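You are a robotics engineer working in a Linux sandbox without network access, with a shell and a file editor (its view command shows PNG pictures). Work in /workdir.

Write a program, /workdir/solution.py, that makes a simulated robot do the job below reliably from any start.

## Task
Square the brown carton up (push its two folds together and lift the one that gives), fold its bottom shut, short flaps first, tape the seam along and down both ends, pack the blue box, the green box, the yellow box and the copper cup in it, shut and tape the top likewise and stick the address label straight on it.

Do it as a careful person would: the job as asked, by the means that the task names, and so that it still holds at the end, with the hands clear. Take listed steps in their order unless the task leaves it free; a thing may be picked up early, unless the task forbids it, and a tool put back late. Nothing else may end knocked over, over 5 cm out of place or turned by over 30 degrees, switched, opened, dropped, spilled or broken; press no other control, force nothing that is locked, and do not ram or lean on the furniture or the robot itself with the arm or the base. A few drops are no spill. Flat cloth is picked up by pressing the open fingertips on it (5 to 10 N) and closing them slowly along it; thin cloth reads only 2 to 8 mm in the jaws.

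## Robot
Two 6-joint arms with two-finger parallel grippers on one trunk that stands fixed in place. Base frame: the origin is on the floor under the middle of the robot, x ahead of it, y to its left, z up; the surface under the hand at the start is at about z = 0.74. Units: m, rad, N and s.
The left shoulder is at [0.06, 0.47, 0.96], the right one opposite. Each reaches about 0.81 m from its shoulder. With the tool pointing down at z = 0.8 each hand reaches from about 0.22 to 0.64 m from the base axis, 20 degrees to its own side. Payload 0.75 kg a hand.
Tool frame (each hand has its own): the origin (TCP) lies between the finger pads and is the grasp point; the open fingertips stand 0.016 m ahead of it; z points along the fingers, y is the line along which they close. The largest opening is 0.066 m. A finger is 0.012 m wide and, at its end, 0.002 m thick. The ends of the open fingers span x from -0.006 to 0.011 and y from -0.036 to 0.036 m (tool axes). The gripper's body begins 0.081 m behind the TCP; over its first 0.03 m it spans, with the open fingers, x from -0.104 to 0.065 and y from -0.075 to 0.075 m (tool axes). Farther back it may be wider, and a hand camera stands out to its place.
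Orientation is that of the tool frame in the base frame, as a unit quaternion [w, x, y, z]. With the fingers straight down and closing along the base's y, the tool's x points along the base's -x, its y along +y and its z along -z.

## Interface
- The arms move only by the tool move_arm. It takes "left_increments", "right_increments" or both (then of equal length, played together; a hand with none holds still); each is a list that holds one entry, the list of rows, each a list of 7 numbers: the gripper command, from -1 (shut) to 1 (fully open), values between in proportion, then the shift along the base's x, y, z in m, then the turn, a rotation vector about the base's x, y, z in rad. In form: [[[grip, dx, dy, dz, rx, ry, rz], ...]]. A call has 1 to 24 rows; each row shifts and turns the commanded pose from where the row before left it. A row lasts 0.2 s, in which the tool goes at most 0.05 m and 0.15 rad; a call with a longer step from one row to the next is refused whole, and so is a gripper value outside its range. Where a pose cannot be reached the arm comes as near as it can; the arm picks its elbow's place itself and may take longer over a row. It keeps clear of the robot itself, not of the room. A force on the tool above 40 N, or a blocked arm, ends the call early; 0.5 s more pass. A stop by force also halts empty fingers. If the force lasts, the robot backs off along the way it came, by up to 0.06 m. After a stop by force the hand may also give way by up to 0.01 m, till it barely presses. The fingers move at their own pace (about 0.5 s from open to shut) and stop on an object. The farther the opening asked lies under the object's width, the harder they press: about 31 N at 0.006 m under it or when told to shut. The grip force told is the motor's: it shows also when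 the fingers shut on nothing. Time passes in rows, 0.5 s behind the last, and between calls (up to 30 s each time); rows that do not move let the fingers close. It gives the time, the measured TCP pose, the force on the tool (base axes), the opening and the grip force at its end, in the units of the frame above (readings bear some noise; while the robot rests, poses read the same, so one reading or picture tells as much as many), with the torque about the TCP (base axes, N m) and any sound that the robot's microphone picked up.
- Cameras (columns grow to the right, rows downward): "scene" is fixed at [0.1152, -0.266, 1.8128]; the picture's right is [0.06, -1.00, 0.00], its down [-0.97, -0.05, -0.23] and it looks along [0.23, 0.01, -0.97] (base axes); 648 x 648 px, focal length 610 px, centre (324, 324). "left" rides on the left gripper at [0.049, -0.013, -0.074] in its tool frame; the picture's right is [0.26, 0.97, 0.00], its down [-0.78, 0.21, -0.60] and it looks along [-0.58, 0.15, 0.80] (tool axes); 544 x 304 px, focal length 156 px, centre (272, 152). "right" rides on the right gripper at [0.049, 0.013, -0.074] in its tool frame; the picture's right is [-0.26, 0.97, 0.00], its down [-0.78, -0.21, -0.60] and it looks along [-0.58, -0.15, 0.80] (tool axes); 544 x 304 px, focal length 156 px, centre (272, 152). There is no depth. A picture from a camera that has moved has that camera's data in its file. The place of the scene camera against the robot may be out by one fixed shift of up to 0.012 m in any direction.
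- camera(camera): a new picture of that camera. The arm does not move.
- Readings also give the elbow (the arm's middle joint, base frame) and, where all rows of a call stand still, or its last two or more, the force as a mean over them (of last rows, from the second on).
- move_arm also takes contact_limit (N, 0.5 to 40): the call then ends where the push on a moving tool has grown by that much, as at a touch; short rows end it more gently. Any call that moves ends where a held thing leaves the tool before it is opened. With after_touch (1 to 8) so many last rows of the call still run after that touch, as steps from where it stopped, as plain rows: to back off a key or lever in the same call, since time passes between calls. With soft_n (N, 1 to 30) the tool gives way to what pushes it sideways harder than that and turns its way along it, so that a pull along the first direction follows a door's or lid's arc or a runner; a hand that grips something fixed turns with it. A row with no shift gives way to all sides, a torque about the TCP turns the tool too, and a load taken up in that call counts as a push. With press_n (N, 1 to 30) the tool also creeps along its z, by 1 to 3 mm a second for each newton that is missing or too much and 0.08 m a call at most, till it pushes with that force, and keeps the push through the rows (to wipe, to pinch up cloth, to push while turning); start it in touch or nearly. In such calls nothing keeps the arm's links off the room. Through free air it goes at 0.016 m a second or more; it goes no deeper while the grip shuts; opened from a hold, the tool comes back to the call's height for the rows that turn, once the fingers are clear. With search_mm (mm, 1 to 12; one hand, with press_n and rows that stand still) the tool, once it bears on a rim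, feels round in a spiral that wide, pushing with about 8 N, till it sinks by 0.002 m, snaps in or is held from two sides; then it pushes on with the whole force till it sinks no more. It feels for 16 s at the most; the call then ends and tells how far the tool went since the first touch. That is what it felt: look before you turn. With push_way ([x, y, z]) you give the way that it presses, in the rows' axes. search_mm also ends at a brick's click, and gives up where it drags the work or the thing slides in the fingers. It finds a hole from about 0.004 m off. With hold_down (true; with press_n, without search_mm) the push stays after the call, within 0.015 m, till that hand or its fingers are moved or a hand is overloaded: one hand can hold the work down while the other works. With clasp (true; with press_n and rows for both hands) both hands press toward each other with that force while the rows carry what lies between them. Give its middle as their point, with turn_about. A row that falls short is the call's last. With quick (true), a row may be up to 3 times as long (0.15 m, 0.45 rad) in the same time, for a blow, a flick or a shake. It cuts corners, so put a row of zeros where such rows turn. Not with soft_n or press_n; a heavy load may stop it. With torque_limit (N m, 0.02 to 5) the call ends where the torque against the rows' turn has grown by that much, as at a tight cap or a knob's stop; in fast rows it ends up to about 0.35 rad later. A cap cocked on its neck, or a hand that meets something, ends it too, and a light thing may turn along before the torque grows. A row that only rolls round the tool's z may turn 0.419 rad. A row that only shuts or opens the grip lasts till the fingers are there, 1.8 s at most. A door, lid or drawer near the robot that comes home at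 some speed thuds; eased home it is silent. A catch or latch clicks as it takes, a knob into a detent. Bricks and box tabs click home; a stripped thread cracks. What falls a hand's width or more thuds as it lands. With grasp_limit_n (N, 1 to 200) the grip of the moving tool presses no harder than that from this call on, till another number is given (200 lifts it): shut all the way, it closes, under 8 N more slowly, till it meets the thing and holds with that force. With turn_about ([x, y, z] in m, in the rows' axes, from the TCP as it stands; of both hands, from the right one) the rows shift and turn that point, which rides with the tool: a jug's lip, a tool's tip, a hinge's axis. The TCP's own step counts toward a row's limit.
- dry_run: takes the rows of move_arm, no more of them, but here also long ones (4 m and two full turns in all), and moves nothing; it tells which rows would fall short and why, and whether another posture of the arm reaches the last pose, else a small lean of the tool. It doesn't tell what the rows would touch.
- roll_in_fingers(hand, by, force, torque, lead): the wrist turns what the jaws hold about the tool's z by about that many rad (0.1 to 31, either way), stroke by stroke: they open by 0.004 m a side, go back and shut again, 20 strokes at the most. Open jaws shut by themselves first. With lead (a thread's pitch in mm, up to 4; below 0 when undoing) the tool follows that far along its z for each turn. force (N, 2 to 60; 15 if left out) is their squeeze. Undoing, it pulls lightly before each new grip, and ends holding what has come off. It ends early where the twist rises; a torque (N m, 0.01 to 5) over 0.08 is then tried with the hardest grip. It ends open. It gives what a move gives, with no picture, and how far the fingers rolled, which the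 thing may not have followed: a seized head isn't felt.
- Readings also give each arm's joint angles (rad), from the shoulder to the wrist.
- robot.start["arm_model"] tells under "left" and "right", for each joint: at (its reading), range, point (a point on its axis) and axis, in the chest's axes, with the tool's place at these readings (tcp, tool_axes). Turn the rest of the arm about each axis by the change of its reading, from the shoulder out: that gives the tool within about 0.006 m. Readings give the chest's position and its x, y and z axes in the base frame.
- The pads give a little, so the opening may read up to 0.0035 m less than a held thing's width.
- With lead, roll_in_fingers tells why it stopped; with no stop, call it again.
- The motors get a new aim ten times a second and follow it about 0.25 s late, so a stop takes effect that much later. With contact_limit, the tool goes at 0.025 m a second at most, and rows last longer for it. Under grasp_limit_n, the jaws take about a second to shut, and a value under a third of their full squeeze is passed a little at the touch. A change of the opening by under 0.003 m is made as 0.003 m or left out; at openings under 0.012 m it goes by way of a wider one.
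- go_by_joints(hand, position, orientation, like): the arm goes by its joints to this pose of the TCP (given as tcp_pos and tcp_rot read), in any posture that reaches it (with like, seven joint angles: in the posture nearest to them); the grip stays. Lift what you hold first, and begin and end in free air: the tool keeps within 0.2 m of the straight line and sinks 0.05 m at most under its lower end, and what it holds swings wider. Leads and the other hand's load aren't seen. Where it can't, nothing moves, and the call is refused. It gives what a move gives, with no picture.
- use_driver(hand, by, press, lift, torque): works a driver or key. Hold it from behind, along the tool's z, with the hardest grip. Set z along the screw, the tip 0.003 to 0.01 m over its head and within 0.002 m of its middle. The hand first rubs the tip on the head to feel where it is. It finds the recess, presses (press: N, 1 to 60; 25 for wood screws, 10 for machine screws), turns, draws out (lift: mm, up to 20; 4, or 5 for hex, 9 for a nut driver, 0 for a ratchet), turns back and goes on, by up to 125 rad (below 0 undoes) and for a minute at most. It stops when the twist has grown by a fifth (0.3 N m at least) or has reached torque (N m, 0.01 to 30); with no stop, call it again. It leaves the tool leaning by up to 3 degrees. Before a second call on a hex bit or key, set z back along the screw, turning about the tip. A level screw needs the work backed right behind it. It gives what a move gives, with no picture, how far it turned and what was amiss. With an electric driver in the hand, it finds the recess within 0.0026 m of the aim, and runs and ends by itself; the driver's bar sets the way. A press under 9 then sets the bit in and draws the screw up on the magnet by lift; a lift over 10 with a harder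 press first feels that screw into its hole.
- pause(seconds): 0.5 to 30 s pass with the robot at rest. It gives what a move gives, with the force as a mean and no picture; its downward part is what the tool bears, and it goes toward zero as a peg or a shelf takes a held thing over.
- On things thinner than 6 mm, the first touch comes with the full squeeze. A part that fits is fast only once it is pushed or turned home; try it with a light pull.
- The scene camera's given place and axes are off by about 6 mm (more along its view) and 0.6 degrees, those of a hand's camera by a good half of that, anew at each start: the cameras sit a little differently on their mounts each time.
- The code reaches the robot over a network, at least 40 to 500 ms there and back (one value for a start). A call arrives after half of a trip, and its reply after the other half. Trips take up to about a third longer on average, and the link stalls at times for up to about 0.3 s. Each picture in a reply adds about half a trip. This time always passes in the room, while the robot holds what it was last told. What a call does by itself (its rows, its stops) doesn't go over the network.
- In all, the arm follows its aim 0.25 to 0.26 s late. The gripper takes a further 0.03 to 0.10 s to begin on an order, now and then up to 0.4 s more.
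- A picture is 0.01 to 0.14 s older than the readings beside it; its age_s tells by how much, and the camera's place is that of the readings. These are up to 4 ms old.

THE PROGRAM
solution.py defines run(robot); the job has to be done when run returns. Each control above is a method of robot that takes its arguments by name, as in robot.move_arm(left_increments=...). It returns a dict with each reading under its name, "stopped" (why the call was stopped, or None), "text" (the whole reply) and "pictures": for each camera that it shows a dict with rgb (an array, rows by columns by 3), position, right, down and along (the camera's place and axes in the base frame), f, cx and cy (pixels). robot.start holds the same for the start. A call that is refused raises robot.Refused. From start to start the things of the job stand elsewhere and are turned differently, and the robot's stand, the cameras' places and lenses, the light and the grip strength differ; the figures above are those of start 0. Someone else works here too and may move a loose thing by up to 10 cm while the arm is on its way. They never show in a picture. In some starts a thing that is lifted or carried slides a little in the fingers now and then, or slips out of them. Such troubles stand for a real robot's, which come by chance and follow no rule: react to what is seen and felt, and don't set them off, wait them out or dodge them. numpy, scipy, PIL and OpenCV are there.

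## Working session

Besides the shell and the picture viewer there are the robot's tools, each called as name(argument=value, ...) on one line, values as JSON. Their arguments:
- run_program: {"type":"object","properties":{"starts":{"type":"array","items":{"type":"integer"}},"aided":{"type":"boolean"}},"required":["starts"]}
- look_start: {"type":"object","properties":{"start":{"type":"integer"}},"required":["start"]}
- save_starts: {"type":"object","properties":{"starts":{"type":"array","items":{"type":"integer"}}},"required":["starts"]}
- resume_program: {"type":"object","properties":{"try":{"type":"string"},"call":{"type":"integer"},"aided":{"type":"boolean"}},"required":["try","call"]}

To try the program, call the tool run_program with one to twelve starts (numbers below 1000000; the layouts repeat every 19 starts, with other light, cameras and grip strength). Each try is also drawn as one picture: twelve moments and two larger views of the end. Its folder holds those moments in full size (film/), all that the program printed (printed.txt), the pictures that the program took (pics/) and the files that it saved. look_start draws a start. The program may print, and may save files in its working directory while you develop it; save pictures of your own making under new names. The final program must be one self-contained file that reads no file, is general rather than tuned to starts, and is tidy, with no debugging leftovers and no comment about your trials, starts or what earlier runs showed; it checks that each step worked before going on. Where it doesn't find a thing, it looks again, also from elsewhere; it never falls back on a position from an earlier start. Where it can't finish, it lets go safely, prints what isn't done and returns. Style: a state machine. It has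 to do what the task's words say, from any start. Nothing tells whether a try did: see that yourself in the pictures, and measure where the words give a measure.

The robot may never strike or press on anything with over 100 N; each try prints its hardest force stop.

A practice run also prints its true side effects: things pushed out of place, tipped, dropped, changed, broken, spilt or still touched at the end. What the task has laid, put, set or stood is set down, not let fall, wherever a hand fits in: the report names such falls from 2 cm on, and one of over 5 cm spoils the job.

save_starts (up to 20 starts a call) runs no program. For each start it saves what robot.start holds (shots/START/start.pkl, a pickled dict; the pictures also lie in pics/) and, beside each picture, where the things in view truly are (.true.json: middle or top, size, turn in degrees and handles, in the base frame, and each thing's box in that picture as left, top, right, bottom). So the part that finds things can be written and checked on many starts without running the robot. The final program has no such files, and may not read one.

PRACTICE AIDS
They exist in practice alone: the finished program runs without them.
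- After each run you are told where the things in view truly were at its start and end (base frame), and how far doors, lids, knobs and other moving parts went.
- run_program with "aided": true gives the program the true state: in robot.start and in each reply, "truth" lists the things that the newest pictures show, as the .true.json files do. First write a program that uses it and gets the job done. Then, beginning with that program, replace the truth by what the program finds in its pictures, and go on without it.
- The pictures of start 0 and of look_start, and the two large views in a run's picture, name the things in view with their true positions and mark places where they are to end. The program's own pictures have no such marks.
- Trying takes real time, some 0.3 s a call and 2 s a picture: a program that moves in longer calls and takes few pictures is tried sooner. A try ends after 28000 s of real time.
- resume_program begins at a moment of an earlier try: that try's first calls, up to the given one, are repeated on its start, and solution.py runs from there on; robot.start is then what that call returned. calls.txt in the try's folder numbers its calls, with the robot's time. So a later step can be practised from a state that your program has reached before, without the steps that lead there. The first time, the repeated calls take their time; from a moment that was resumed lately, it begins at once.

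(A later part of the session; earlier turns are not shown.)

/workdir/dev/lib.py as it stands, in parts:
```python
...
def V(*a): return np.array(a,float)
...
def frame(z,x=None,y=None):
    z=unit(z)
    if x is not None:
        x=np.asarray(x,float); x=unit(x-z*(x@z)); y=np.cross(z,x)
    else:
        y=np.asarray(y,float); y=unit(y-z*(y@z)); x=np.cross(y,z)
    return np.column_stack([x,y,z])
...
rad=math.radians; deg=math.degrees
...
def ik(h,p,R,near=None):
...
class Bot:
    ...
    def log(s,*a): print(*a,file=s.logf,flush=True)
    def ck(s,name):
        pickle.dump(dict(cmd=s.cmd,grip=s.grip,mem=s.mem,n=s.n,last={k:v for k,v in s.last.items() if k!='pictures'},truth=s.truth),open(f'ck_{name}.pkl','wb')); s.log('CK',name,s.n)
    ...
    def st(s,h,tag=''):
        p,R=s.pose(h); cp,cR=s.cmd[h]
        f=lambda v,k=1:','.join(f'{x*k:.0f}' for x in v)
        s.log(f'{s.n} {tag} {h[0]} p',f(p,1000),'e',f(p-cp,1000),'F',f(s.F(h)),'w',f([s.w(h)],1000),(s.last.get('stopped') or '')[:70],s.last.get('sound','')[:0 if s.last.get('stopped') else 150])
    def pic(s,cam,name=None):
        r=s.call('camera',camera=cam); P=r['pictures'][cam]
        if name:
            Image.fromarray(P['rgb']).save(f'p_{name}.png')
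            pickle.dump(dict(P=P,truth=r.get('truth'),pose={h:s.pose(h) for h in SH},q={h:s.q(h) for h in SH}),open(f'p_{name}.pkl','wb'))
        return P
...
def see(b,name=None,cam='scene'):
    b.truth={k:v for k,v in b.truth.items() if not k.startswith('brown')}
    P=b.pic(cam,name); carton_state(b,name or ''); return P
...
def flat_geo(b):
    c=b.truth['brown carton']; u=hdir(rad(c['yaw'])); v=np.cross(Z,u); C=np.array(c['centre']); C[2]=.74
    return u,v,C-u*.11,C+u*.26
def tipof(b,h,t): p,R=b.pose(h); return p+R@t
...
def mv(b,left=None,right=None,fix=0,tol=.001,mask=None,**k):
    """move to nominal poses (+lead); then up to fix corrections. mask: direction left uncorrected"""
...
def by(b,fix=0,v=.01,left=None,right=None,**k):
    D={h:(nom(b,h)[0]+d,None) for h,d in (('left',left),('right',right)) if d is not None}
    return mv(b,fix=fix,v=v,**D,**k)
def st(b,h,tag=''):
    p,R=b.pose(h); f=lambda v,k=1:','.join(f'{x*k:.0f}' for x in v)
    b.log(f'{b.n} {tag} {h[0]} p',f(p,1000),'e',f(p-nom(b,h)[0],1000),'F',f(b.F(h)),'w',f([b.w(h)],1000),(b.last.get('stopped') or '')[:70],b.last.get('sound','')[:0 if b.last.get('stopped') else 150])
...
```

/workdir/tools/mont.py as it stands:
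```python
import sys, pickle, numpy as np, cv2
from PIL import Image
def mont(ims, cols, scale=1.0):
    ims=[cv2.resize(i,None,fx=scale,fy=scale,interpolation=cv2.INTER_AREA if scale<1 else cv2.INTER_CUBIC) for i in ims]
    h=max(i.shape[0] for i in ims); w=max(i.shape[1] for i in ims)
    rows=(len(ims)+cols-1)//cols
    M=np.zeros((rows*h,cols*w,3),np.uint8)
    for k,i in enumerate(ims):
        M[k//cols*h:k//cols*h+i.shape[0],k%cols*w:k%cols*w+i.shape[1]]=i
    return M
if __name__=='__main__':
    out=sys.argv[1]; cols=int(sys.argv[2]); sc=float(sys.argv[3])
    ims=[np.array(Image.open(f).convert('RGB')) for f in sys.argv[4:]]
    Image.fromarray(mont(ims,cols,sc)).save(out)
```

View /workdir/view/a.png

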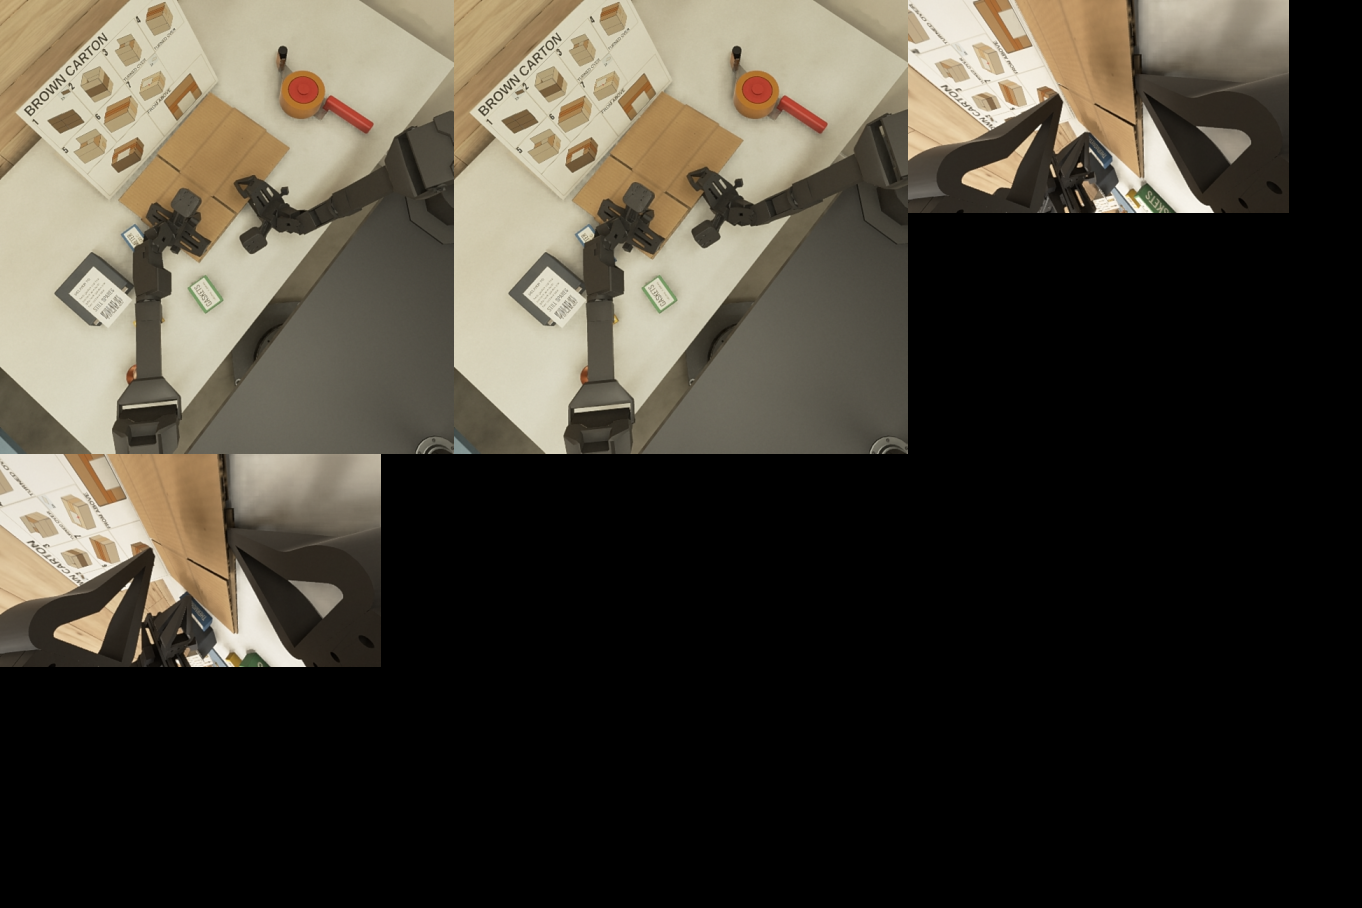

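```bash
cd /workdir; cat dev/lib.py; ls runs; cat solution.py
```

```text
import numpy as np, pickle, os, json, math, time
from scipy.spatial.transform import Rotation as Rot
from PIL import Image
np.set_printoptions(precision=4,suppress=True,linewidth=200)
X,Y,Z=np.eye(3)
def V(*a): return np.array(a,float)
def unit(v):
    v=np.asarray(v,float); return v/np.linalg.norm(v)
def rot(axis,ang): return Rot.from_rotvec(unit(axis)*ang).as_matrix()
def rotvec(R): return Rot.from_matrix(R).as_rotvec()
def rv(v): return Rot.from_rotvec(v).as_matrix()
def quat_to_R(q): return Rot.from_quat([q[1],q[2],q[3],q[0]]).as_matrix()
def R_to_quat(R):
    q=Rot.from_matrix(R).as_quat(); return [q[3],q[0],q[1],q[2]]
def frame(z,x=None,y=None):
    z=unit(z)
    if x is not None:
        x=np.asarray(x,float); x=unit(x-z*(x@z)); y=np.cross(z,x)
    else:
        y=np.asarray(y,float); y=unit(y-z*(y@z)); x=np.cross(y,z)
    return np.column_stack([x,y,z])
def hdir(a): return V(math.cos(a),math.sin(a),0)
rad=math.radians; deg=math.degrees
SH={'left':V(.06,.47,.96),'right':V(.06,-.47,.96)}
SG={'left':-1,'right':1}
LO=V(-3.054,-1.815,.035,-3.054,-1.8326,-3.054); HI=V(3.054,1.2217,3.1067,3.054,2.199,3.054)
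L1=math.hypot(.0596,.3); A1=math.atan2(.0596,.3); L2=.3
def fk(h,q):
    s=SG[h]; R1=rot(Z,s*q[0]); R2=R1@rot(Y,q[1]); e=SH[h]+R2@V(.0596,0,.3); R3=R2@rot(Y,q[2]); w=e+R3@V(0,0,.3)
    R=R3@rot(Z,s*q[3])@rot(Y,q[4])@rot(Z,s*q[5])
    return w+.2*R[:,2],R,e,w
def ik(h,p,R,near=None):
    s=SG[h]; w=p-.2*R[:,2]-SH[h]; d=np.linalg.norm(w)
    if d>L1+L2-1e-4 or d<.05: return None
    a=math.atan2(w[1],w[0]); r=math.hypot(w[0],w[1])
    el=math.acos((d*d-L1*L1-L2*L2)/(2*L1*L2)); q3=el+A1
    q2=math.atan2(r,w[2])-math.atan2(L2*math.sin(el),L1+L2*math.cos(el))-A1
    M=(rot(Z,a)@rot(Y,q2+q3)).T@R
    out=[]
    for sg in (1,-1):
        q5=sg*math.acos(np.clip(M[2,2],-1,1)); q4=math.atan2(sg*M[1,2],sg*M[0,2]); q6=math.atan2(sg*M[2,1],-sg*M[2,0])
        out.append(V(s*a,q2,q3,s*q4,q5,s*q6))
    near=np.zeros(6) if near is None else near
    return min(out,key=lambda q:np.abs(q-near)[[3,5]].sum()*.5+abs(q[3]-near[3])+(0 if ((q>LO)&(q<HI)).all() else 100))
def natural(h,p,tilt,roll=0):
    """tool in the arm's plane, tilt from the vertical (outwards)"""
    d=p-SH[h]; u=unit(V(d[0],d[1],0))
    return frame(u*math.sin(tilt)-Z*math.cos(tilt),x=-u*math.cos(tilt)-Z*math.sin(tilt))@rot(Z,roll)
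class Bot:
    def __init__(s,robot,ck=None):
        s.r=robot; s.n=0; s.last=dict(robot.start); s.logf=open('log.txt','w'); s.truth={}
        s.cmd={}; s.grip={}; s.mem={}; s.np=0
        if ck:
            d=pickle.load(open(ck,'rb')); s.cmd=d['cmd']; s.grip=d['grip']; s.mem=d['mem']; s.n=d['n']; s.last=d['last']; s.truth=d['truth']
        else:
            for h in SH: s.cmd[h]=s.pose(h); s.grip[h]=1.
        s.upd(robot.start)
    def log(s,*a): print(*a,file=s.logf,flush=True)
    def ck(s,name):
        pickle.dump(dict(cmd=s.cmd,grip=s.grip,mem=s.mem,n=s.n,last={k:v for k,v in s.last.items() if k!='pictures'},truth=s.truth),open(f'ck_{name}.pkl','wb')); s.log('CK',name,s.n)
    def upd(s,r):
        s.last.update(r)
        for t in r.get('truth') or []: s.truth[t['name']]=t
    def call(s,name,**k):
        s.n+=1
        r=getattr(s.r,name)(**k); s.upd(r)
        if name in('move_arm','pause'):
            with open('data.pkl','ab') as f: pickle.dump(dict(n=s.n,cmd=dict(s.cmd),r={a:v for a,v in r.items() if a not in('pictures','truth','text')}),f)
        return r
    def pose(s,h): return np.array(s.last[h+'_tcp_pos']),quat_to_R(s.last[h+'_tcp_rot'])
    def q(s,h): return np.array(s.last[h+'_joint angles'])[[0,1,3,4,5,6]]
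    def F(s,h): return np.array(s.last[h+'_wrist_force'])
    def w(s,h): return s.last[h+'_grip_width']
    def st(s,h,tag=''):
        p,R=s.pose(h); cp,cR=s.cmd[h]
        f=lambda v,k=1:','.join(f'{x*k:.0f}' for x in v)
        s.log(f'{s.n} {tag} {h[0]} p',f(p,1000),'e',f(p-cp,1000),'F',f(s.F(h)),'w',f([s.w(h)],1000),(s.last.get('stopped') or '')[:70],s.last.get('sound','')[:0 if s.last.get('stopped') else 150])
    def pic(s,cam,name=None):
        r=s.call('camera',camera=cam); P=r['pictures'][cam]
        if name:
            Image.fromarray(P['rgb']).save(f'p_{name}.png')
            pickle.dump(dict(P=P,truth=r.get('truth'),pose={h:s.pose(h) for h in SH},q={h:s.q(h) for h in SH}),open(f'p_{name}.pkl','wb'))
        return P
    def go(s,left=None,right=None,v=.03,wv=.12,hold=0,**opt):
        """left/right: list of waypoints (p,R,grip), None keeps"""
        W={h:(w if isinstance(w,list) else [w]) for h,w in (('left',left),('right',right)) if w is not None}
        K=max(len(w) for w in W.values())
        cur={h:(*s.cmd[h],s.grip[h]) for h in W}; seq={h:[] for h in W}
        for k in range(K):
            nx={}; n=1
            for h in W:
                w=list(W[h][k]) if k<len(W[h]) else [None]*3
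                w+= [None]*(3-len(w))
                nx[h]=tuple(c if a is None else a for a,c in zip(w,cur[h]))
                n=max(n,math.ceil(np.linalg.norm(nx[h][0]-cur[h][0])/v-1e-6),math.ceil(np.linalg.norm(rotvec(nx[h][1]@cur[h][1].T))/wv-1e-6))
            for h in W:
                dr=rotvec(nx[h][1]@cur[h][1].T)
                for i in range(1,n+1):
                    seq[h].append((cur[h][0]+(nx[h][0]-cur[h][0])*i/n,rv(dr*i/n)@cur[h][1],nx[h][2]))
            cur=nx
        for h in W: seq[h]+=[seq[h][-1]]*hold
        N=len(seq[h])
        for a in range(0,N,24):
            kw={}
            for h in W:
                p,R=s.cmd[h]; rows=[]
                for P,RR,g in seq[h][a:a+24]:
                    rows.append([float(g),*map(float,P-p),*map(float,rotvec(RR@R.T))]); p,R=P,RR
                kw[h+'_increments']=[rows]; s.cmd[h]=(p,R); s.grip[h]=g
            r=s.call('move_arm',**kw,**opt)
            s.last['sound']=' '.join(l for l in r['text'].split('\n') if not l.startswith(('left_','right_','chest','clock','right joints','left joints','stops so')))
            if r['stopped']:
                for h in W: s.cmd[h]=s.pose(h)
                return r
        return r
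    def joints(s,h,p,R):
        q=ik(h,p,R); like=[q[0],q[1],0,q[2],q[3],q[4],q[5]]
        r=s.call('go_by_joints',hand=h,position=list(map(float,p)),orientation=list(map(float,R_to_quat(R))),like=list(map(float,like)))
        s.cmd[h]=(p,R); return r
def G(w): return w/.033-1
CAMP={'left':V(.049,-.013,-.074),'right':V(.049,.013,-.074)}
CAMZ={'left':V(-.58,.15,.8),'right':V(-.58,-.15,.8)}
def project(P,pts):
    d=np.asarray(pts,float)-P['position']; z=d@P['along']
    return np.stack([P['cx']+P['f']*(d@P['right'])/z,P['cy']+P['f']*(d@P['down'])/z],-1)
def ray(P,uv):
    uv=np.asarray(uv,float)
    return P['along']+((uv[...,:1]-P['cx'])*P['right']+(uv[...,1:]-P['cy'])*P['down'])/P['f']
def on_plane(P,uv,z):
    d=ray(P,uv); return P['position']+d*((z-P['position'][2])/d[...,2:])
def carton_state(b,tag=''):
    T=b.truth; out=[]
    c=T.get('brown carton')
    if c: out.append(f"c{c['centre']} yaw{c['yaw']} tilt{c['tilt']}")
    for n,t in T.items():
        if 'now' in t: out.append(''.join(w[0] if w not in('back',) else 'k' for w in n.split()[2:])+f"={t['now']:.0f}")
    b.log(b.n,tag,' '.join(out[:1]+sorted(out[1:])))
def see(b,name=None,cam='scene'):
    b.truth={k:v for k,v in b.truth.items() if not k.startswith('brown')}
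    P=b.pic(cam,name); carton_state(b,name or ''); return P
def settle(b,tol=.002,n=3,**W):
    """go, then correct by the readings"""
    b.go(**W,hold=1)
    T={h:b.cmd[h] for h in W}
    for i in range(n):
        bad={}
        for h in W:
            p,R=b.pose(h); b.cmd[h]=(p,R)
            if np.linalg.norm(p-T[h][0])>tol or np.linalg.norm(rotvec(R@T[h][1].T))>.02: bad[h]=T[h]
        if not bad: break
        b.go(**bad,v=.01,hold=1)
    for h in W: b.cmd[h]=b.pose(h)
def shift(b,v=.01,hold=0,opt={},**D):
    return b.go(**{h:(b.cmd[h][0]+d,None) for h,d in D.items()},v=v,hold=hold,**opt)
def touch(b,h,d,maxd=.05,step=.003,lag=.004):
    """step along d until the hand stops following"""
    d=unit(d); hist=[b.pose(h)[0]@d]
    for i in range(int(maxd/step)):
        shift(b,**{h:d*step}); hist.append(b.pose(h)[0]@d)
        if b.last['stopped']: return True
        if len(hist)>2 and (hist[-1]-hist[-3])<step*.5: return True
    return False
def flat_geo(b):
    c=b.truth['brown carton']; u=hdir(rad(c['yaw'])); v=np.cross(Z,u); C=np.array(c['centre']); C[2]=.74
    return u,v,C-u*.11,C+u*.26
def tipof(b,h,t): p,R=b.pose(h); return p+R@t
def _init(b):
    if 'nom' not in b.mem:
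        b.mem['nom']={h:b.cmd[h] for h in SH}; b.mem['lead']={h:(np.zeros(3),np.eye(3)) for h in SH}
def nom(b,h): _init(b); return b.mem['nom'][h]
def mv(b,left=None,right=None,fix=0,tol=.001,mask=None,**k):
    """move to nominal poses (+lead); then up to fix corrections. mask: direction left uncorrected"""
    _init(b); N=b.mem['nom']; Ld=b.mem['lead']; W={}
    for h,w in (('left',left),('right',right)):
        if w is None: continue
        w=w if isinstance(w,list) else [w]; W[h]=[]
        for a in w:
            a=list(a)+[None]*(3-len(a)); N[h]=(N[h][0] if a[0] is None else a[0],N[h][1] if a[1] is None else a[1])
            W[h].append((N[h][0]+Ld[h][0],Ld[h][1]@N[h][1],a[2]))
    r=b.go(**W,**k)
    if r['stopped']:
        for h in W: N[h]=b.pose(h); Ld[h]=(np.zeros(3),np.eye(3))
        return r
    for i in range(fix):
        bad={}
        for h in W:
            p,R=b.pose(h); e=N[h][0]-p; er=rotvec(N[h][1]@R.T)
            if mask is not None: e=e-mask*(e@mask)
            if np.linalg.norm(e)>tol or np.linalg.norm(er)>.02:
                l=Ld[h][0]+e; l*=min(1,.025/max(1e-9,np.linalg.norm(l)))
                Ld[h]=(l,rv(er*(np.linalg.norm(er)>.012))@Ld[h][1]); bad[h]=(N[h][0]+Ld[h][0],Ld[h][1]@N[h][1])
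        if not bad: break
        r=b.go(**bad,v=.01)
        if r['stopped']:
            for h in bad: N[h]=b.pose(h); Ld[h]=(np.zeros(3),np.eye(3))
            break
    return r
def by(b,fix=0,v=.01,left=None,right=None,**k):
    D={h:(nom(b,h)[0]+d,None) for h,d in (('left',left),('right',right)) if d is not None}
    return mv(b,fix=fix,v=v,**D,**k)
def st(b,h,tag=''):
    p,R=b.pose(h); f=lambda v,k=1:','.join(f'{x*k:.0f}' for x in v)
    b.log(f'{b.n} {tag} {h[0]} p',f(p,1000),'e',f(p-nom(b,h)[0],1000),'F',f(b.F(h)),'w',f([b.w(h)],1000),(b.last.get('stopped') or '')[:70],b.last.get('sound','')[:0 if b.last.get('stopped') else 150])
import cv2
def topview(P,z,x0=.05,x1=.8,y0=-.75,y1=.5,res=.002):
    xs=np.arange(x1,x0,-res); ys=np.arange(y1,y0,-res)
    g=np.stack([*np.meshgrid(xs,ys,indexing='ij'),np.full((len(xs),len(ys)),z)],-1)
    uv=project(P,g).astype(np.float32)-.5
    return cv2.remap(P['rgb'],uv[...,0],uv[...,1],cv2.INTER_LINEAR)
002_start1
003_start0
004_start0
005_start0
006_start12
006_start6
006_start8
007_start6
008_start6
009_start6
010_start6
011_start2
import sys; sys.path.insert(0,'/workdir/dev')
from lib import *
def run(robot):
    b=Bot(robot)
    u,v,LF,RF=flat_geo(b)
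    R=frame(-Z,y=-u); p=LF+u*.2+Z*.06
    mv(b,right=(p,R,1)); by(b,right=-Z*.026,fix=2); by(b,right=-Z*.012); st(b,'right')
    by(b,right=X*.09,v=.02); st(b,'right'); by(b,right=Z*.08,v=.03); see(b)
    u,v,LF,RF=flat_geo(b)
    RL=frame(u*.7-Z*.7,x=-u); p=LF+u*.10+Z*.06
    mv(b,left=(p,RL,-1)); by(b,left=-Z*.022,fix=2); by(b,left=-Z*.02); st(b,'left')
    t=rad(52); RR=frame(v*math.sin(t)-Z*math.cos(t),x=u); tr=V(0,.033*np.sign(RR[:,1]@-v),.016)
    E=LF+u*.19-v*.125
    b.log(ik('right',E-RR@tr,RR))
    mv(b,right=(E-v*.02+Z*.08-RR@tr,RR,1)); by(b,right=-Z*.06,fix=2); by(b,right=-Z*.013,fix=3,tol=.0006); st(b,'right'); b.log(tipof(b,'right',tr)-E)
    b.ck('a')
    for i in range(12):
        by(b,right=v*.005,fix=2,mask=v,tol=.0006); st(b,'right'); b.log(tipof(b,'right',tr)-E)
        if i>3 and i%2: see(b); b.pic('right',f'w{i}')
    see(b,'b'); b.ck('b')
    by(b,left=Z*.05); see(b,'c')
    for i in range(4):
        by(b,right=Z*.012+v*.003); st(b,'right'); see(b,f'd{i}')
```

View /workdir/start0/pics/000_scene.png

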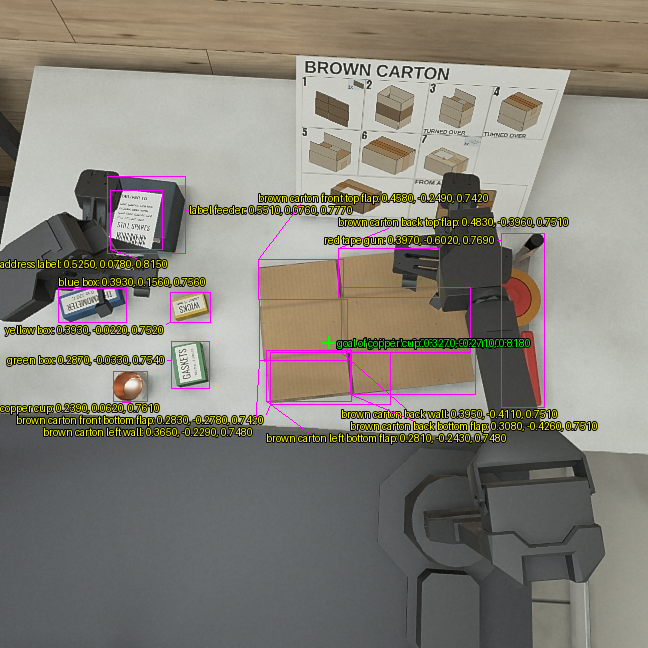

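```bash
cd /workdir; cat > tools/lay.py <<'E'
import json,glob,sys
for s in range(19):
    T={}
    for f in glob.glob(f'/workdir/shots/{s}/**/*.true.json',recursive=True):
        d=json.load(open(f)); d=d if isinstance(d,list) else d.get('things',d)
        for t in d: T[t['name']]=t
    o=f'{s:2d} '
    for n in ['brown carton','red tape gun','label feeder','blue box','green box','yellow box','copper cup']:
        t=T.get(n) or next((v for k,v in T.items() if n.split()[-1]=='gun' and 'gun' in k),None)
        o+=f"{n.split()[0][:3]}({t['centre'][0]*100:.0f},{t['centre'][1]*100:.0f},{t['yaw']:.0f}) " if t else n[:3]+'? '
    print(o)
E
python3 tools/lay.py; python3 - <<'E'
import json,glob
f=sorted(glob.glob('/workdir/shots/6/**/*scene.true.json',recursive=True))[0]
d=json.load(open(f)); d=d if isinstance(d,list) else d.get('things',d)
for t in d:
    if 'carton' in t['name'] and ('wall' in t['name'] or t['name']=='brown carton' or 'front bottom' in t['name']): print({k:v for k,v in t.items() if k!='box'})
E
```

```text
 0 bro(37,-26,-81) red(40,-60,6) lab(55,8,-94) blu(39,16,113) gre(29,-3,15) yel(39,-2,109) cop(24,6,165) 
 1 bro(39,-14,-94) red? lab(56,21,-77) blu(54,4,167) gre(36,3,-36) yel(37,27,140) cop(39,16,-117) 
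 2 bro(42,-12,-90) red? lab(55,18,-90) blu(54,5,-13) gre(35,4,-15) yel(41,16,-107) cop(35,26,-135) 
 3 bro(37,-15,-79) red? lab(53,22,-77) blu(50,5,-140) gre(28,3,141) yel(40,18,-1) cop(27,13,-138) 
 4 bro(33,-16,-85) red? lab(59,16,-69) blu(55,-8,-82) gre(44,6,76) yel(32,27,68) cop(28,3,-85) 
 5 bro(39,-10,-83) red? lab(54,20,-56) blu(30,34,-96) gre(37,7,172) yel(42,25,-93) cop(30,20,-71) 
 6 bro(40,-8,-85) red? lab(43,30,-93) blu(51,16,-2) gre(28,10,-139) yel(39,17,152) cop(22,19,-90) 
 7 bro(38,-19,-98) red? lab(44,4,-56) blu(62,-5,-94) gre(52,23,71) yel(28,11,-110) cop(34,19,165) 
 8 bro(37,-12,-90) red? lab(50,18,-90) blu(53,5,-163) gre(34,5,-70) yel(25,4,107) cop(32,20,-57) 
 9 bro(33,-10,-105) red? lab(57,19,-101) blu(42,10,110) gre(29,10,-121) yel(43,23,97) cop(31,21,-137) 
10 bro? red? lab(50,18,-90) blu(52,4,-175) gre(26,4,-105) yel(42,4,67) cop(27,19,-23) 
11 bro? red? lab(47,23,-108) blu(47,10,11) gre(31,28,156) yel(32,14,127) cop(24,16,-77) 
12 bro(32,-21,-83) red? lab(46,15,-76) blu(41,-3,-15) gre(28,-3,15) yel(54,-1,-147) cop(27,7,-95) 
13 bro? red? lab(51,20,-78) blu(49,7,-162) gre(24,-6,152) yel(30,11,99) cop(37,9,60) 
14 bro(34,-16,-84) red? lab(57,16,-101) blu(51,1,-86) gre(40,6,-164) yel(31,8,20) cop(44,19,-155) 
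15 bro(34,-9,-80) red? lab(50,24,-90) blu(52,7,-102) gre(37,31,-122) yel(42,12,38) cop(29,18,-69) 
16 bro? red? lab? blu(60,-3,-68) gre(39,15,134) yel(43,-4,-155) cop(34,1,-29) 
17 bro? red? lab(56,14,-93) blu(53,-4,88) gre(27,16,-38) yel(43,13,121) cop(44,5,-86) 
18 bro(41,-18,-74) red? lab(49,16,-109) blu(43,3,6) gre(28,1,-62) yel(27,24,38) cop(28,12,110) 
{'name': 'brown carton', 'centre': [0.404, -0.076, 0.742], 'size': [0.22, 0.101, 0.004], 'yaw': -85.0, 'tilt': 0, 'foot_top_z': [0.74, 0.743]}
{'name': 'brown carton front bottom flap', 'centre': [0.315, -0.084, 0.742], 'handles': [[0.283, -0.05, 0.742]], 'moves': 'turns', 'axis': [-0.08, 1.0, 0.0], 'pivot': [0.353, -0.08, 0.742], 'now': 0.0, 'shut_open': [90.0, 0.0]}
{'name': 'brown carton left wall', 'centre': [0.401, -0.041, 0.748], 'moves': 'turns', 'axis': [-1.0, -0.08, 0.0], 'pivot': [0.407, -0.116, 0.749], 'now': 2.0, 'shut_open': [90.0, 0.0]}
{'name': 'brown carton back wall', 'centre': [0.416, -0.225, 0.751], 'moves': 'turns', 'axis': [-1.0, -0.08, 0.0], 'pivot': [0.426, -0.335, 0.749], 'now': 178.0, 'shut_open': [90.0, 0.0]}
```

```bash
cd /workdir
cat > solution.py <<'E'
import sys; sys.path.insert(0,'/workdir/dev')
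from lib import *
def run(robot):
    b=Bot(robot)
    u,v,LF,RF=flat_geo(b)
    R=frame(-Z,y=-u); p=LF+u*.2+Z*.06
    mv(b,right=(p,R,1),left=(V(.35,.25,1.0),None)); by(b,right=-Z*.026,fix=2); by(b,right=-Z*.012); st(b,'right')
    by(b,right=Y*.09,v=.02); st(b,'right'); by(b,right=Z*.08,v=.03); by(b,right=-Y*.25+Z*.05,v=.04); see(b,'a')
    u,v,LF,RF=flat_geo(b)
    t=rad(18); RL=frame(u*math.sin(t)-Z*math.cos(t),y=-u); tl=V(0,.034,.016)
    S=LF+u*.15-v*.07
    b.log(ik('left',S-RL@tl,RL))
    mv(b,left=(S+Z*.06-RL@tl,RL,1)); by(b,left=-Z*.04,fix=3); st(b,'left'); b.pic('left','l0'); b.ck('a')
    for k in (0,2,-2,4,-4,6,-6,8,-8):
        mv(b,left=(S+u*k*.001+Z*.018-RL@tl,RL),fix=2,v=.01)
        by(b,left=-Z*.02,v=.005); z=tipof(b,'left',tl)-S; b.log(k,z@u,z@v,z[2])
        if z[2]<.007: break
        by(b,left=Z*.02)
    b.pic('left','l1'); see(b,'b'); b.ck('b')
E
```

```text
(no output)
```

run_program(starts=[6], aided=true)

```text
start 6: the program ran to its end; ended at 27 s after 26 calls; force stops 0; side effects: spares carton left bottom is still touched; picture: runs/012_start6/film.png
truly, at the start (base frame, m): brown carton middle [0.404, -0.076, 0.742], turned -85.0 degrees; blue box middle [0.508, 0.161, 0.756], turned -2.0 degrees; brown carton inside top [0.359, -0.08, 0.818], turned -85.0 degrees; green box middle [0.279, 0.096, 0.754], turned -139.0 degrees; yellow box middle [0.394, 0.172, 0.752], turned 152.0 degrees; copper cup middle [0.222, 0.193, 0.761], turned -90.0 degrees; address label middle [0.4, 0.306, 0.815], turned -93.0 degrees; brown carton left bottom flap middle [0.316, -0.048, 0.748], turned to 0.0 degrees (shut 90.0, open 0.0); brown carton front bottom flap middle [0.315, -0.084, 0.742], turned to 0.0 degrees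 (shut 90.0, open 0.0); brown carton left wall middle [0.401, -0.041, 0.748], turned to 2.0 degrees (shut 90.0, open 0.0); label feeder middle [0.426, 0.305, 0.777], turned -93.0 degrees; brown carton back bottom flap middle [0.328, -0.233, 0.751], turned to 0.0 degrees (shut 90.0, open 0.0); brown carton back wall middle [0.416, -0.225, 0.751], turned to 178.0 degrees (shut 90.0, open 0.0); brown carton left top flap middle [0.486, -0.034, 0.748], turned to 0.0 degrees (shut 90.0, open 0.0); brown carton front top flap middle [0.492, -0.069, 0.742], turned to 0.0 degrees (shut 90.0, open 0.0); brown carton back top flap middle [0.505, -0.218, 0.751], turned to 0.0 degrees (shut 90.0, open 0.0)
truly, at the end (base frame, m): brown carton middle [0.41, 0.012, 0.742], turned -86.0 degrees; blue box middle [0.508, 0.161, 0.756], turned -2.0 degrees; green box middle [0.266, 0.134, 0.754], turned -147.0 degrees; yellow box middle [0.394, 0.172, 0.752], turned 152.0 degrees; copper cup middle [0.222, 0.193, 0.761], turned -90.0 degrees; address label middle [0.4, 0.306, 0.815], turned -93.0 degrees; brown carton front bottom flap middle [0.321, 0.006, 0.742], turned to 0.0 degrees (shut 90.0, open 0.0); brown carton back bottom flap middle [0.331, -0.144, 0.751], turned to 0.0 degrees (shut 90.0, open 0.0); brown carton back wall middle [0.42, -0.137, 0.751], turned to 178.0 degrees (shut 90.0, open 0.0); brown carton left bottom flap middle [0.323, 0.041, 0.748], turned to 0.4 degrees (shut 90.0, open 0.0); brown carton right bottom flap middle [0.338, -0.178, 0.744], turned to 0.0 degrees (shut 90.0, open 0.0); brown carton left wall middle [0.407, 0.047, 0.748], turned to 2.0 degrees (shut 90.0, open 0.0); brown carton right wall middle [0.422, -0.173, 0.744], turned to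 2.0 degrees (shut 90.0, open 0.0); red tape gun middle [0.375, -0.423, 0.769], turned 1.0 degrees; brown carton front top flap middle [0.498, 0.018, 0.742], turned to 0.0 degrees (shut 90.0, open 0.0); brown carton back top flap middle [0.509, -0.131, 0.751], turned to 0.0 degrees (shut 90.0, open 0.0)
truly, parts that move: brown carton left bottom flap turns from 90 (shut) to 0 (open) degrees: 0 at the start, 0 to 0.4 on the way, 0.4 at the end; brown carton front bottom flap turns from 90 (shut) to 0 (open) degrees: 0 at the start, 0 to 0.1 on the way, 0 at the end; brown carton left wall turns from 90 (shut) to 0 (open) degrees: 2 at the start, 2 to 2 on the way, 2 at the end; brown carton back bottom flap turns from 90 (shut) to 0 (open) degrees: 0 at the start, 0 to 0 on the way, 0 at the end; brown carton back wall turns from 90 (shut) to 0 (open) degrees: 178 at the start, 178 to 178 on the way, 178 at the end; brown carton left top flap turns from 90 (shut) to 0 (open) degrees: 0 at the start, 0 to 0 on the way, 0 at the end; brown carton front top flap turns from 90 (shut) to 0 (open) degrees: 0 at the start, 0 to 0 on the way, 0 at the end; brown carton back top flap turns from 90 (shut) to 0 (open) degrees: 0 at the start, 0 to 0 on the way, 0 at the end
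```

```bash
cd /workdir; cd $(ls -d runs/*|tail -1); cat log.txt; python3 ../../tools/mont.py ../../view/a.png 2 1.3 p_l0.png p_l1.png
```

```text
5  r p 413,-166,769 e 1,0,7 F -10,-9,16 w 66  
6  r p 422,-80,770 e 11,-5,7 F -7,-12,15 w 66  
9 a c[0.411, 0.01, 0.742] yaw-86.0 tilt0 fbf=0 kbf=0 ktf=0 kw=178 lbf=0 ltf=0 lw=2
[1.0315 0.9472 1.0751 0.1878 0.8461 0.9959]
14  l p 345,-64,786 e -0,-1,0 F -8,15,3 w 66  
CK a 15
0 0.00425061774097001 0.002148397032326848 0.012126252258416903
2 0.0048704001867938725 0.0026308503866143266 0.006483423346697936
26 b c[0.41, 0.012, 0.742] yaw-86.0 tilt0 fbf=0 ftf=0 kbf=0 ktf=0 kw=178 lbf=0 ltf=0 lw=2
CK b 26
```

View /workdir/view/a.png

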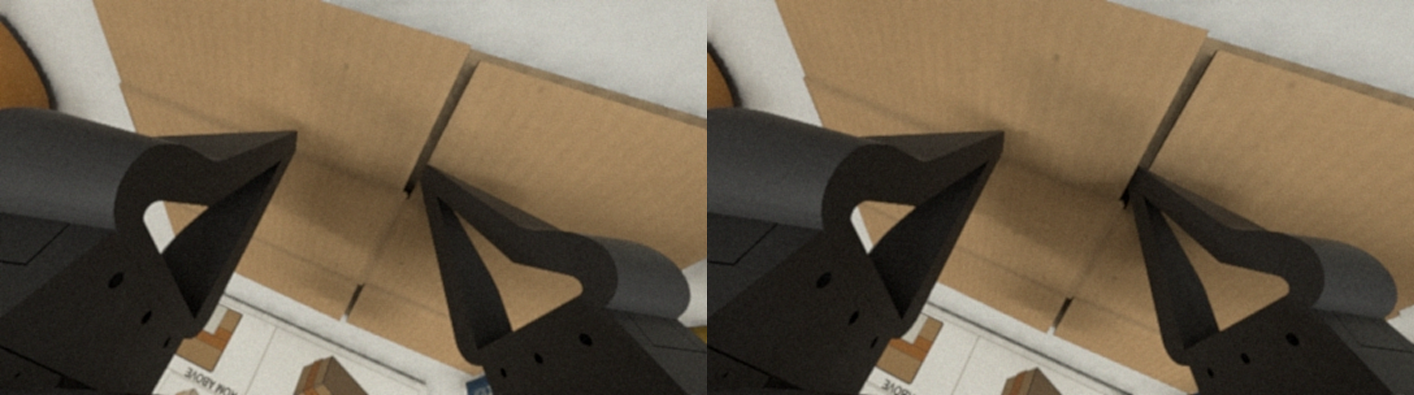

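```bash
cd /workdir; cat > solution.py <<'E'
import sys; sys.path.insert(0,'/workdir/dev')
from lib import *
def run(robot):
    b=Bot(robot,ck='/workdir/runs/012_start6/ck_b.pkl')
    u,v,LF,RF=flat_geo(b); tl=V(0,.034,.016)
    by(b,left=-Z*.005); st(b,'left'); b.log(tipof(b,'left',tl))
    t=rad(48); RR=frame(-u*math.sin(t)-Z*math.cos(t),x=-v); tr=V(0,-.034*np.sign(RR[2,1]),.016)
    mv(b,right=(RF+u*.015+Z*.08-RR@tr,RR,1)); by(b,right=-Z*.065,fix=2); by(b,right=-Z*.012,fix=3,tol=.0006); st(b,'right'); b.log(tipof(b,'right',tr)-RF)
    for i in range(4):
        by(b,right=-u*.005,fix=2,mask=u,tol=.0006); b.log(tipof(b,'right',tr)-RF)
    b.pic('right','r0'); see(b); b.ck('a')
    for i in range(8):
        by(b,right=Z*.005-u*.002); st(b,'right'); b.log(tipof(b,'right',tr)-RF,tipof(b,'left',tl)); see(b)
    b.pic('right','r1'); b.pic('left','l1'); b.ck('b')
E
```

```text
(no output)
```

resume_program(try="runs/012_start6", call=26, aided=true)

```text
start 6: the program ran to its end; ended at 53 s after 37 calls; force stops 1, the hardest at 40 N; side effects: spares carton right is still touched; spares carton back bottom is still touched; spares carton left bottom is still touched; picture: runs/013_start6/film.png
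truly, at the start (base frame, m): brown carton middle [0.404, -0.076, 0.742], turned -85.0 degrees; blue box middle [0.508, 0.161, 0.756], turned -2.0 degrees; brown carton inside top [0.359, -0.08, 0.818], turned -85.0 degrees; green box middle [0.279, 0.096, 0.754], turned -139.0 degrees; yellow box middle [0.394, 0.172, 0.752], turned 152.0 degrees; copper cup middle [0.222, 0.193, 0.761], turned -90.0 degrees; address label middle [0.4, 0.306, 0.815], turned -93.0 degrees; brown carton left bottom flap middle [0.316, -0.048, 0.748], turned to 0.0 degrees (shut 90.0, open 0.0); brown carton front bottom flap middle [0.315, -0.084, 0.742], turned to 0.0 degrees (shut 90.0, open 0.0); brown carton left wall middle [0.401, -0.041, 0.748], turned to 2.0 degrees (shut 90.0, open 0.0); label feeder middle [0.426, 0.305, 0.777], turned -93.0 degrees; brown carton back bottom flap middle [0.328, -0.233, 0.751], turned to 0.0 degrees (shut 90.0, open 0.0); brown carton back wall middle [0.416, -0.225, 0.751], turned to 178.0 degrees (shut 90.0, open 0.0); brown carton left top flap middle [0.486, -0.034, 0.748], turned to 0.0 degrees (shut 90.0, open 0.0); brown carton front top flap middle [0.492, -0.069, 0.742], turned to 0.0 degrees (shut 90.0, open 0.0); brown carton back top flap middle [0.505, -0.218, 0.751], turned to 0.0 degrees (shut 90.0, open 0.0)
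truly, at the end (base frame, m): blue box middle [0.508, 0.161, 0.756], turned -2.0 degrees; green box middle [0.266, 0.134, 0.754], turned -147.0 degrees; yellow box middle [0.394, 0.172, 0.752], turned 152.0 degrees; copper cup middle [0.222, 0.193, 0.761], turned -90.0 degrees; address label middle [0.4, 0.306, 0.815], turned -93.0 degrees; brown carton right wall middle [0.423, -0.174, 0.759], turned to 2.0 degrees (shut 90.0, open 0.0); brown carton front bottom flap middle [0.322, 0.005, 0.746], turned to 2.0 degrees (shut 90.0, open 0.0); brown carton back bottom flap middle [0.332, -0.144, 0.76], turned to 0.0 degrees (shut 90.0, open 0.0); brown carton back wall middle [0.42, -0.138, 0.764], turned to 178.0 degrees (shut 90.0, open 0.0); brown carton right bottom flap middle [0.338, -0.179, 0.756], turned to 0.0 degrees (shut 90.0, open 0.0); brown carton left bottom flap middle [0.323, 0.04, 0.751], turned to -1.6 degrees (shut 90.0, open 0.0); brown carton right top flap middle [0.508, -0.167, 0.762], turned to 0.0 degrees (shut 90.0, open 0.0); brown carton left wall middle [0.408, 0.046, 0.753], turned to 2.0 degrees (shut 90.0, open 0.0); brown carton back top flap middle [0.509, -0.132, 0.767], turned to 0.0 degrees (shut 90.0, open 0.0); brown carton front top flap middle [0.499, 0.017, 0.751], turned to 0.0 degrees (shut 90.0, open 0.0); brown carton left top flap middle [0.492, 0.052, 0.756], turned to 0.0 degrees (shut 90.0, open 0.0)
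truly, parts that move: brown carton left bottom flap turns from 90 (shut) to 0 (open) degrees: 0 at the start, -1.6 to 0.4 on the way, -1.6 at the end; brown carton front bottom flap turns from 90 (shut) to 0 (open) degrees: 0 at the start, 0 to 2 on the way, 2 at the end; brown carton left wall turns from 90 (shut) to 0 (open) degrees: 2 at the start, 2 to 2 on the way, 2 at the end; brown carton back bottom flap turns from 90 (shut) to 0 (open) degrees: 0 at the start, 0 to 0 on the way, 0 at the end; brown carton back wall turns from 90 (shut) to 0 (open) degrees: 178 at the start, 178 to 178 on the way, 178 at the end; brown carton left top flap turns from 90 (shut) to 0 (open) degrees: 0 at the start, 0 to 0 on the way, 0 at the end; brown carton front top flap turns from 90 (shut) to 0 (open) degrees: 0 at the start, 0 to 0 on the way, 0 at the end; brown carton back top flap turns from 90 (shut) to 0 (open) degrees: 0 at the start, 0 to 0 on the way, 0 at the end
```

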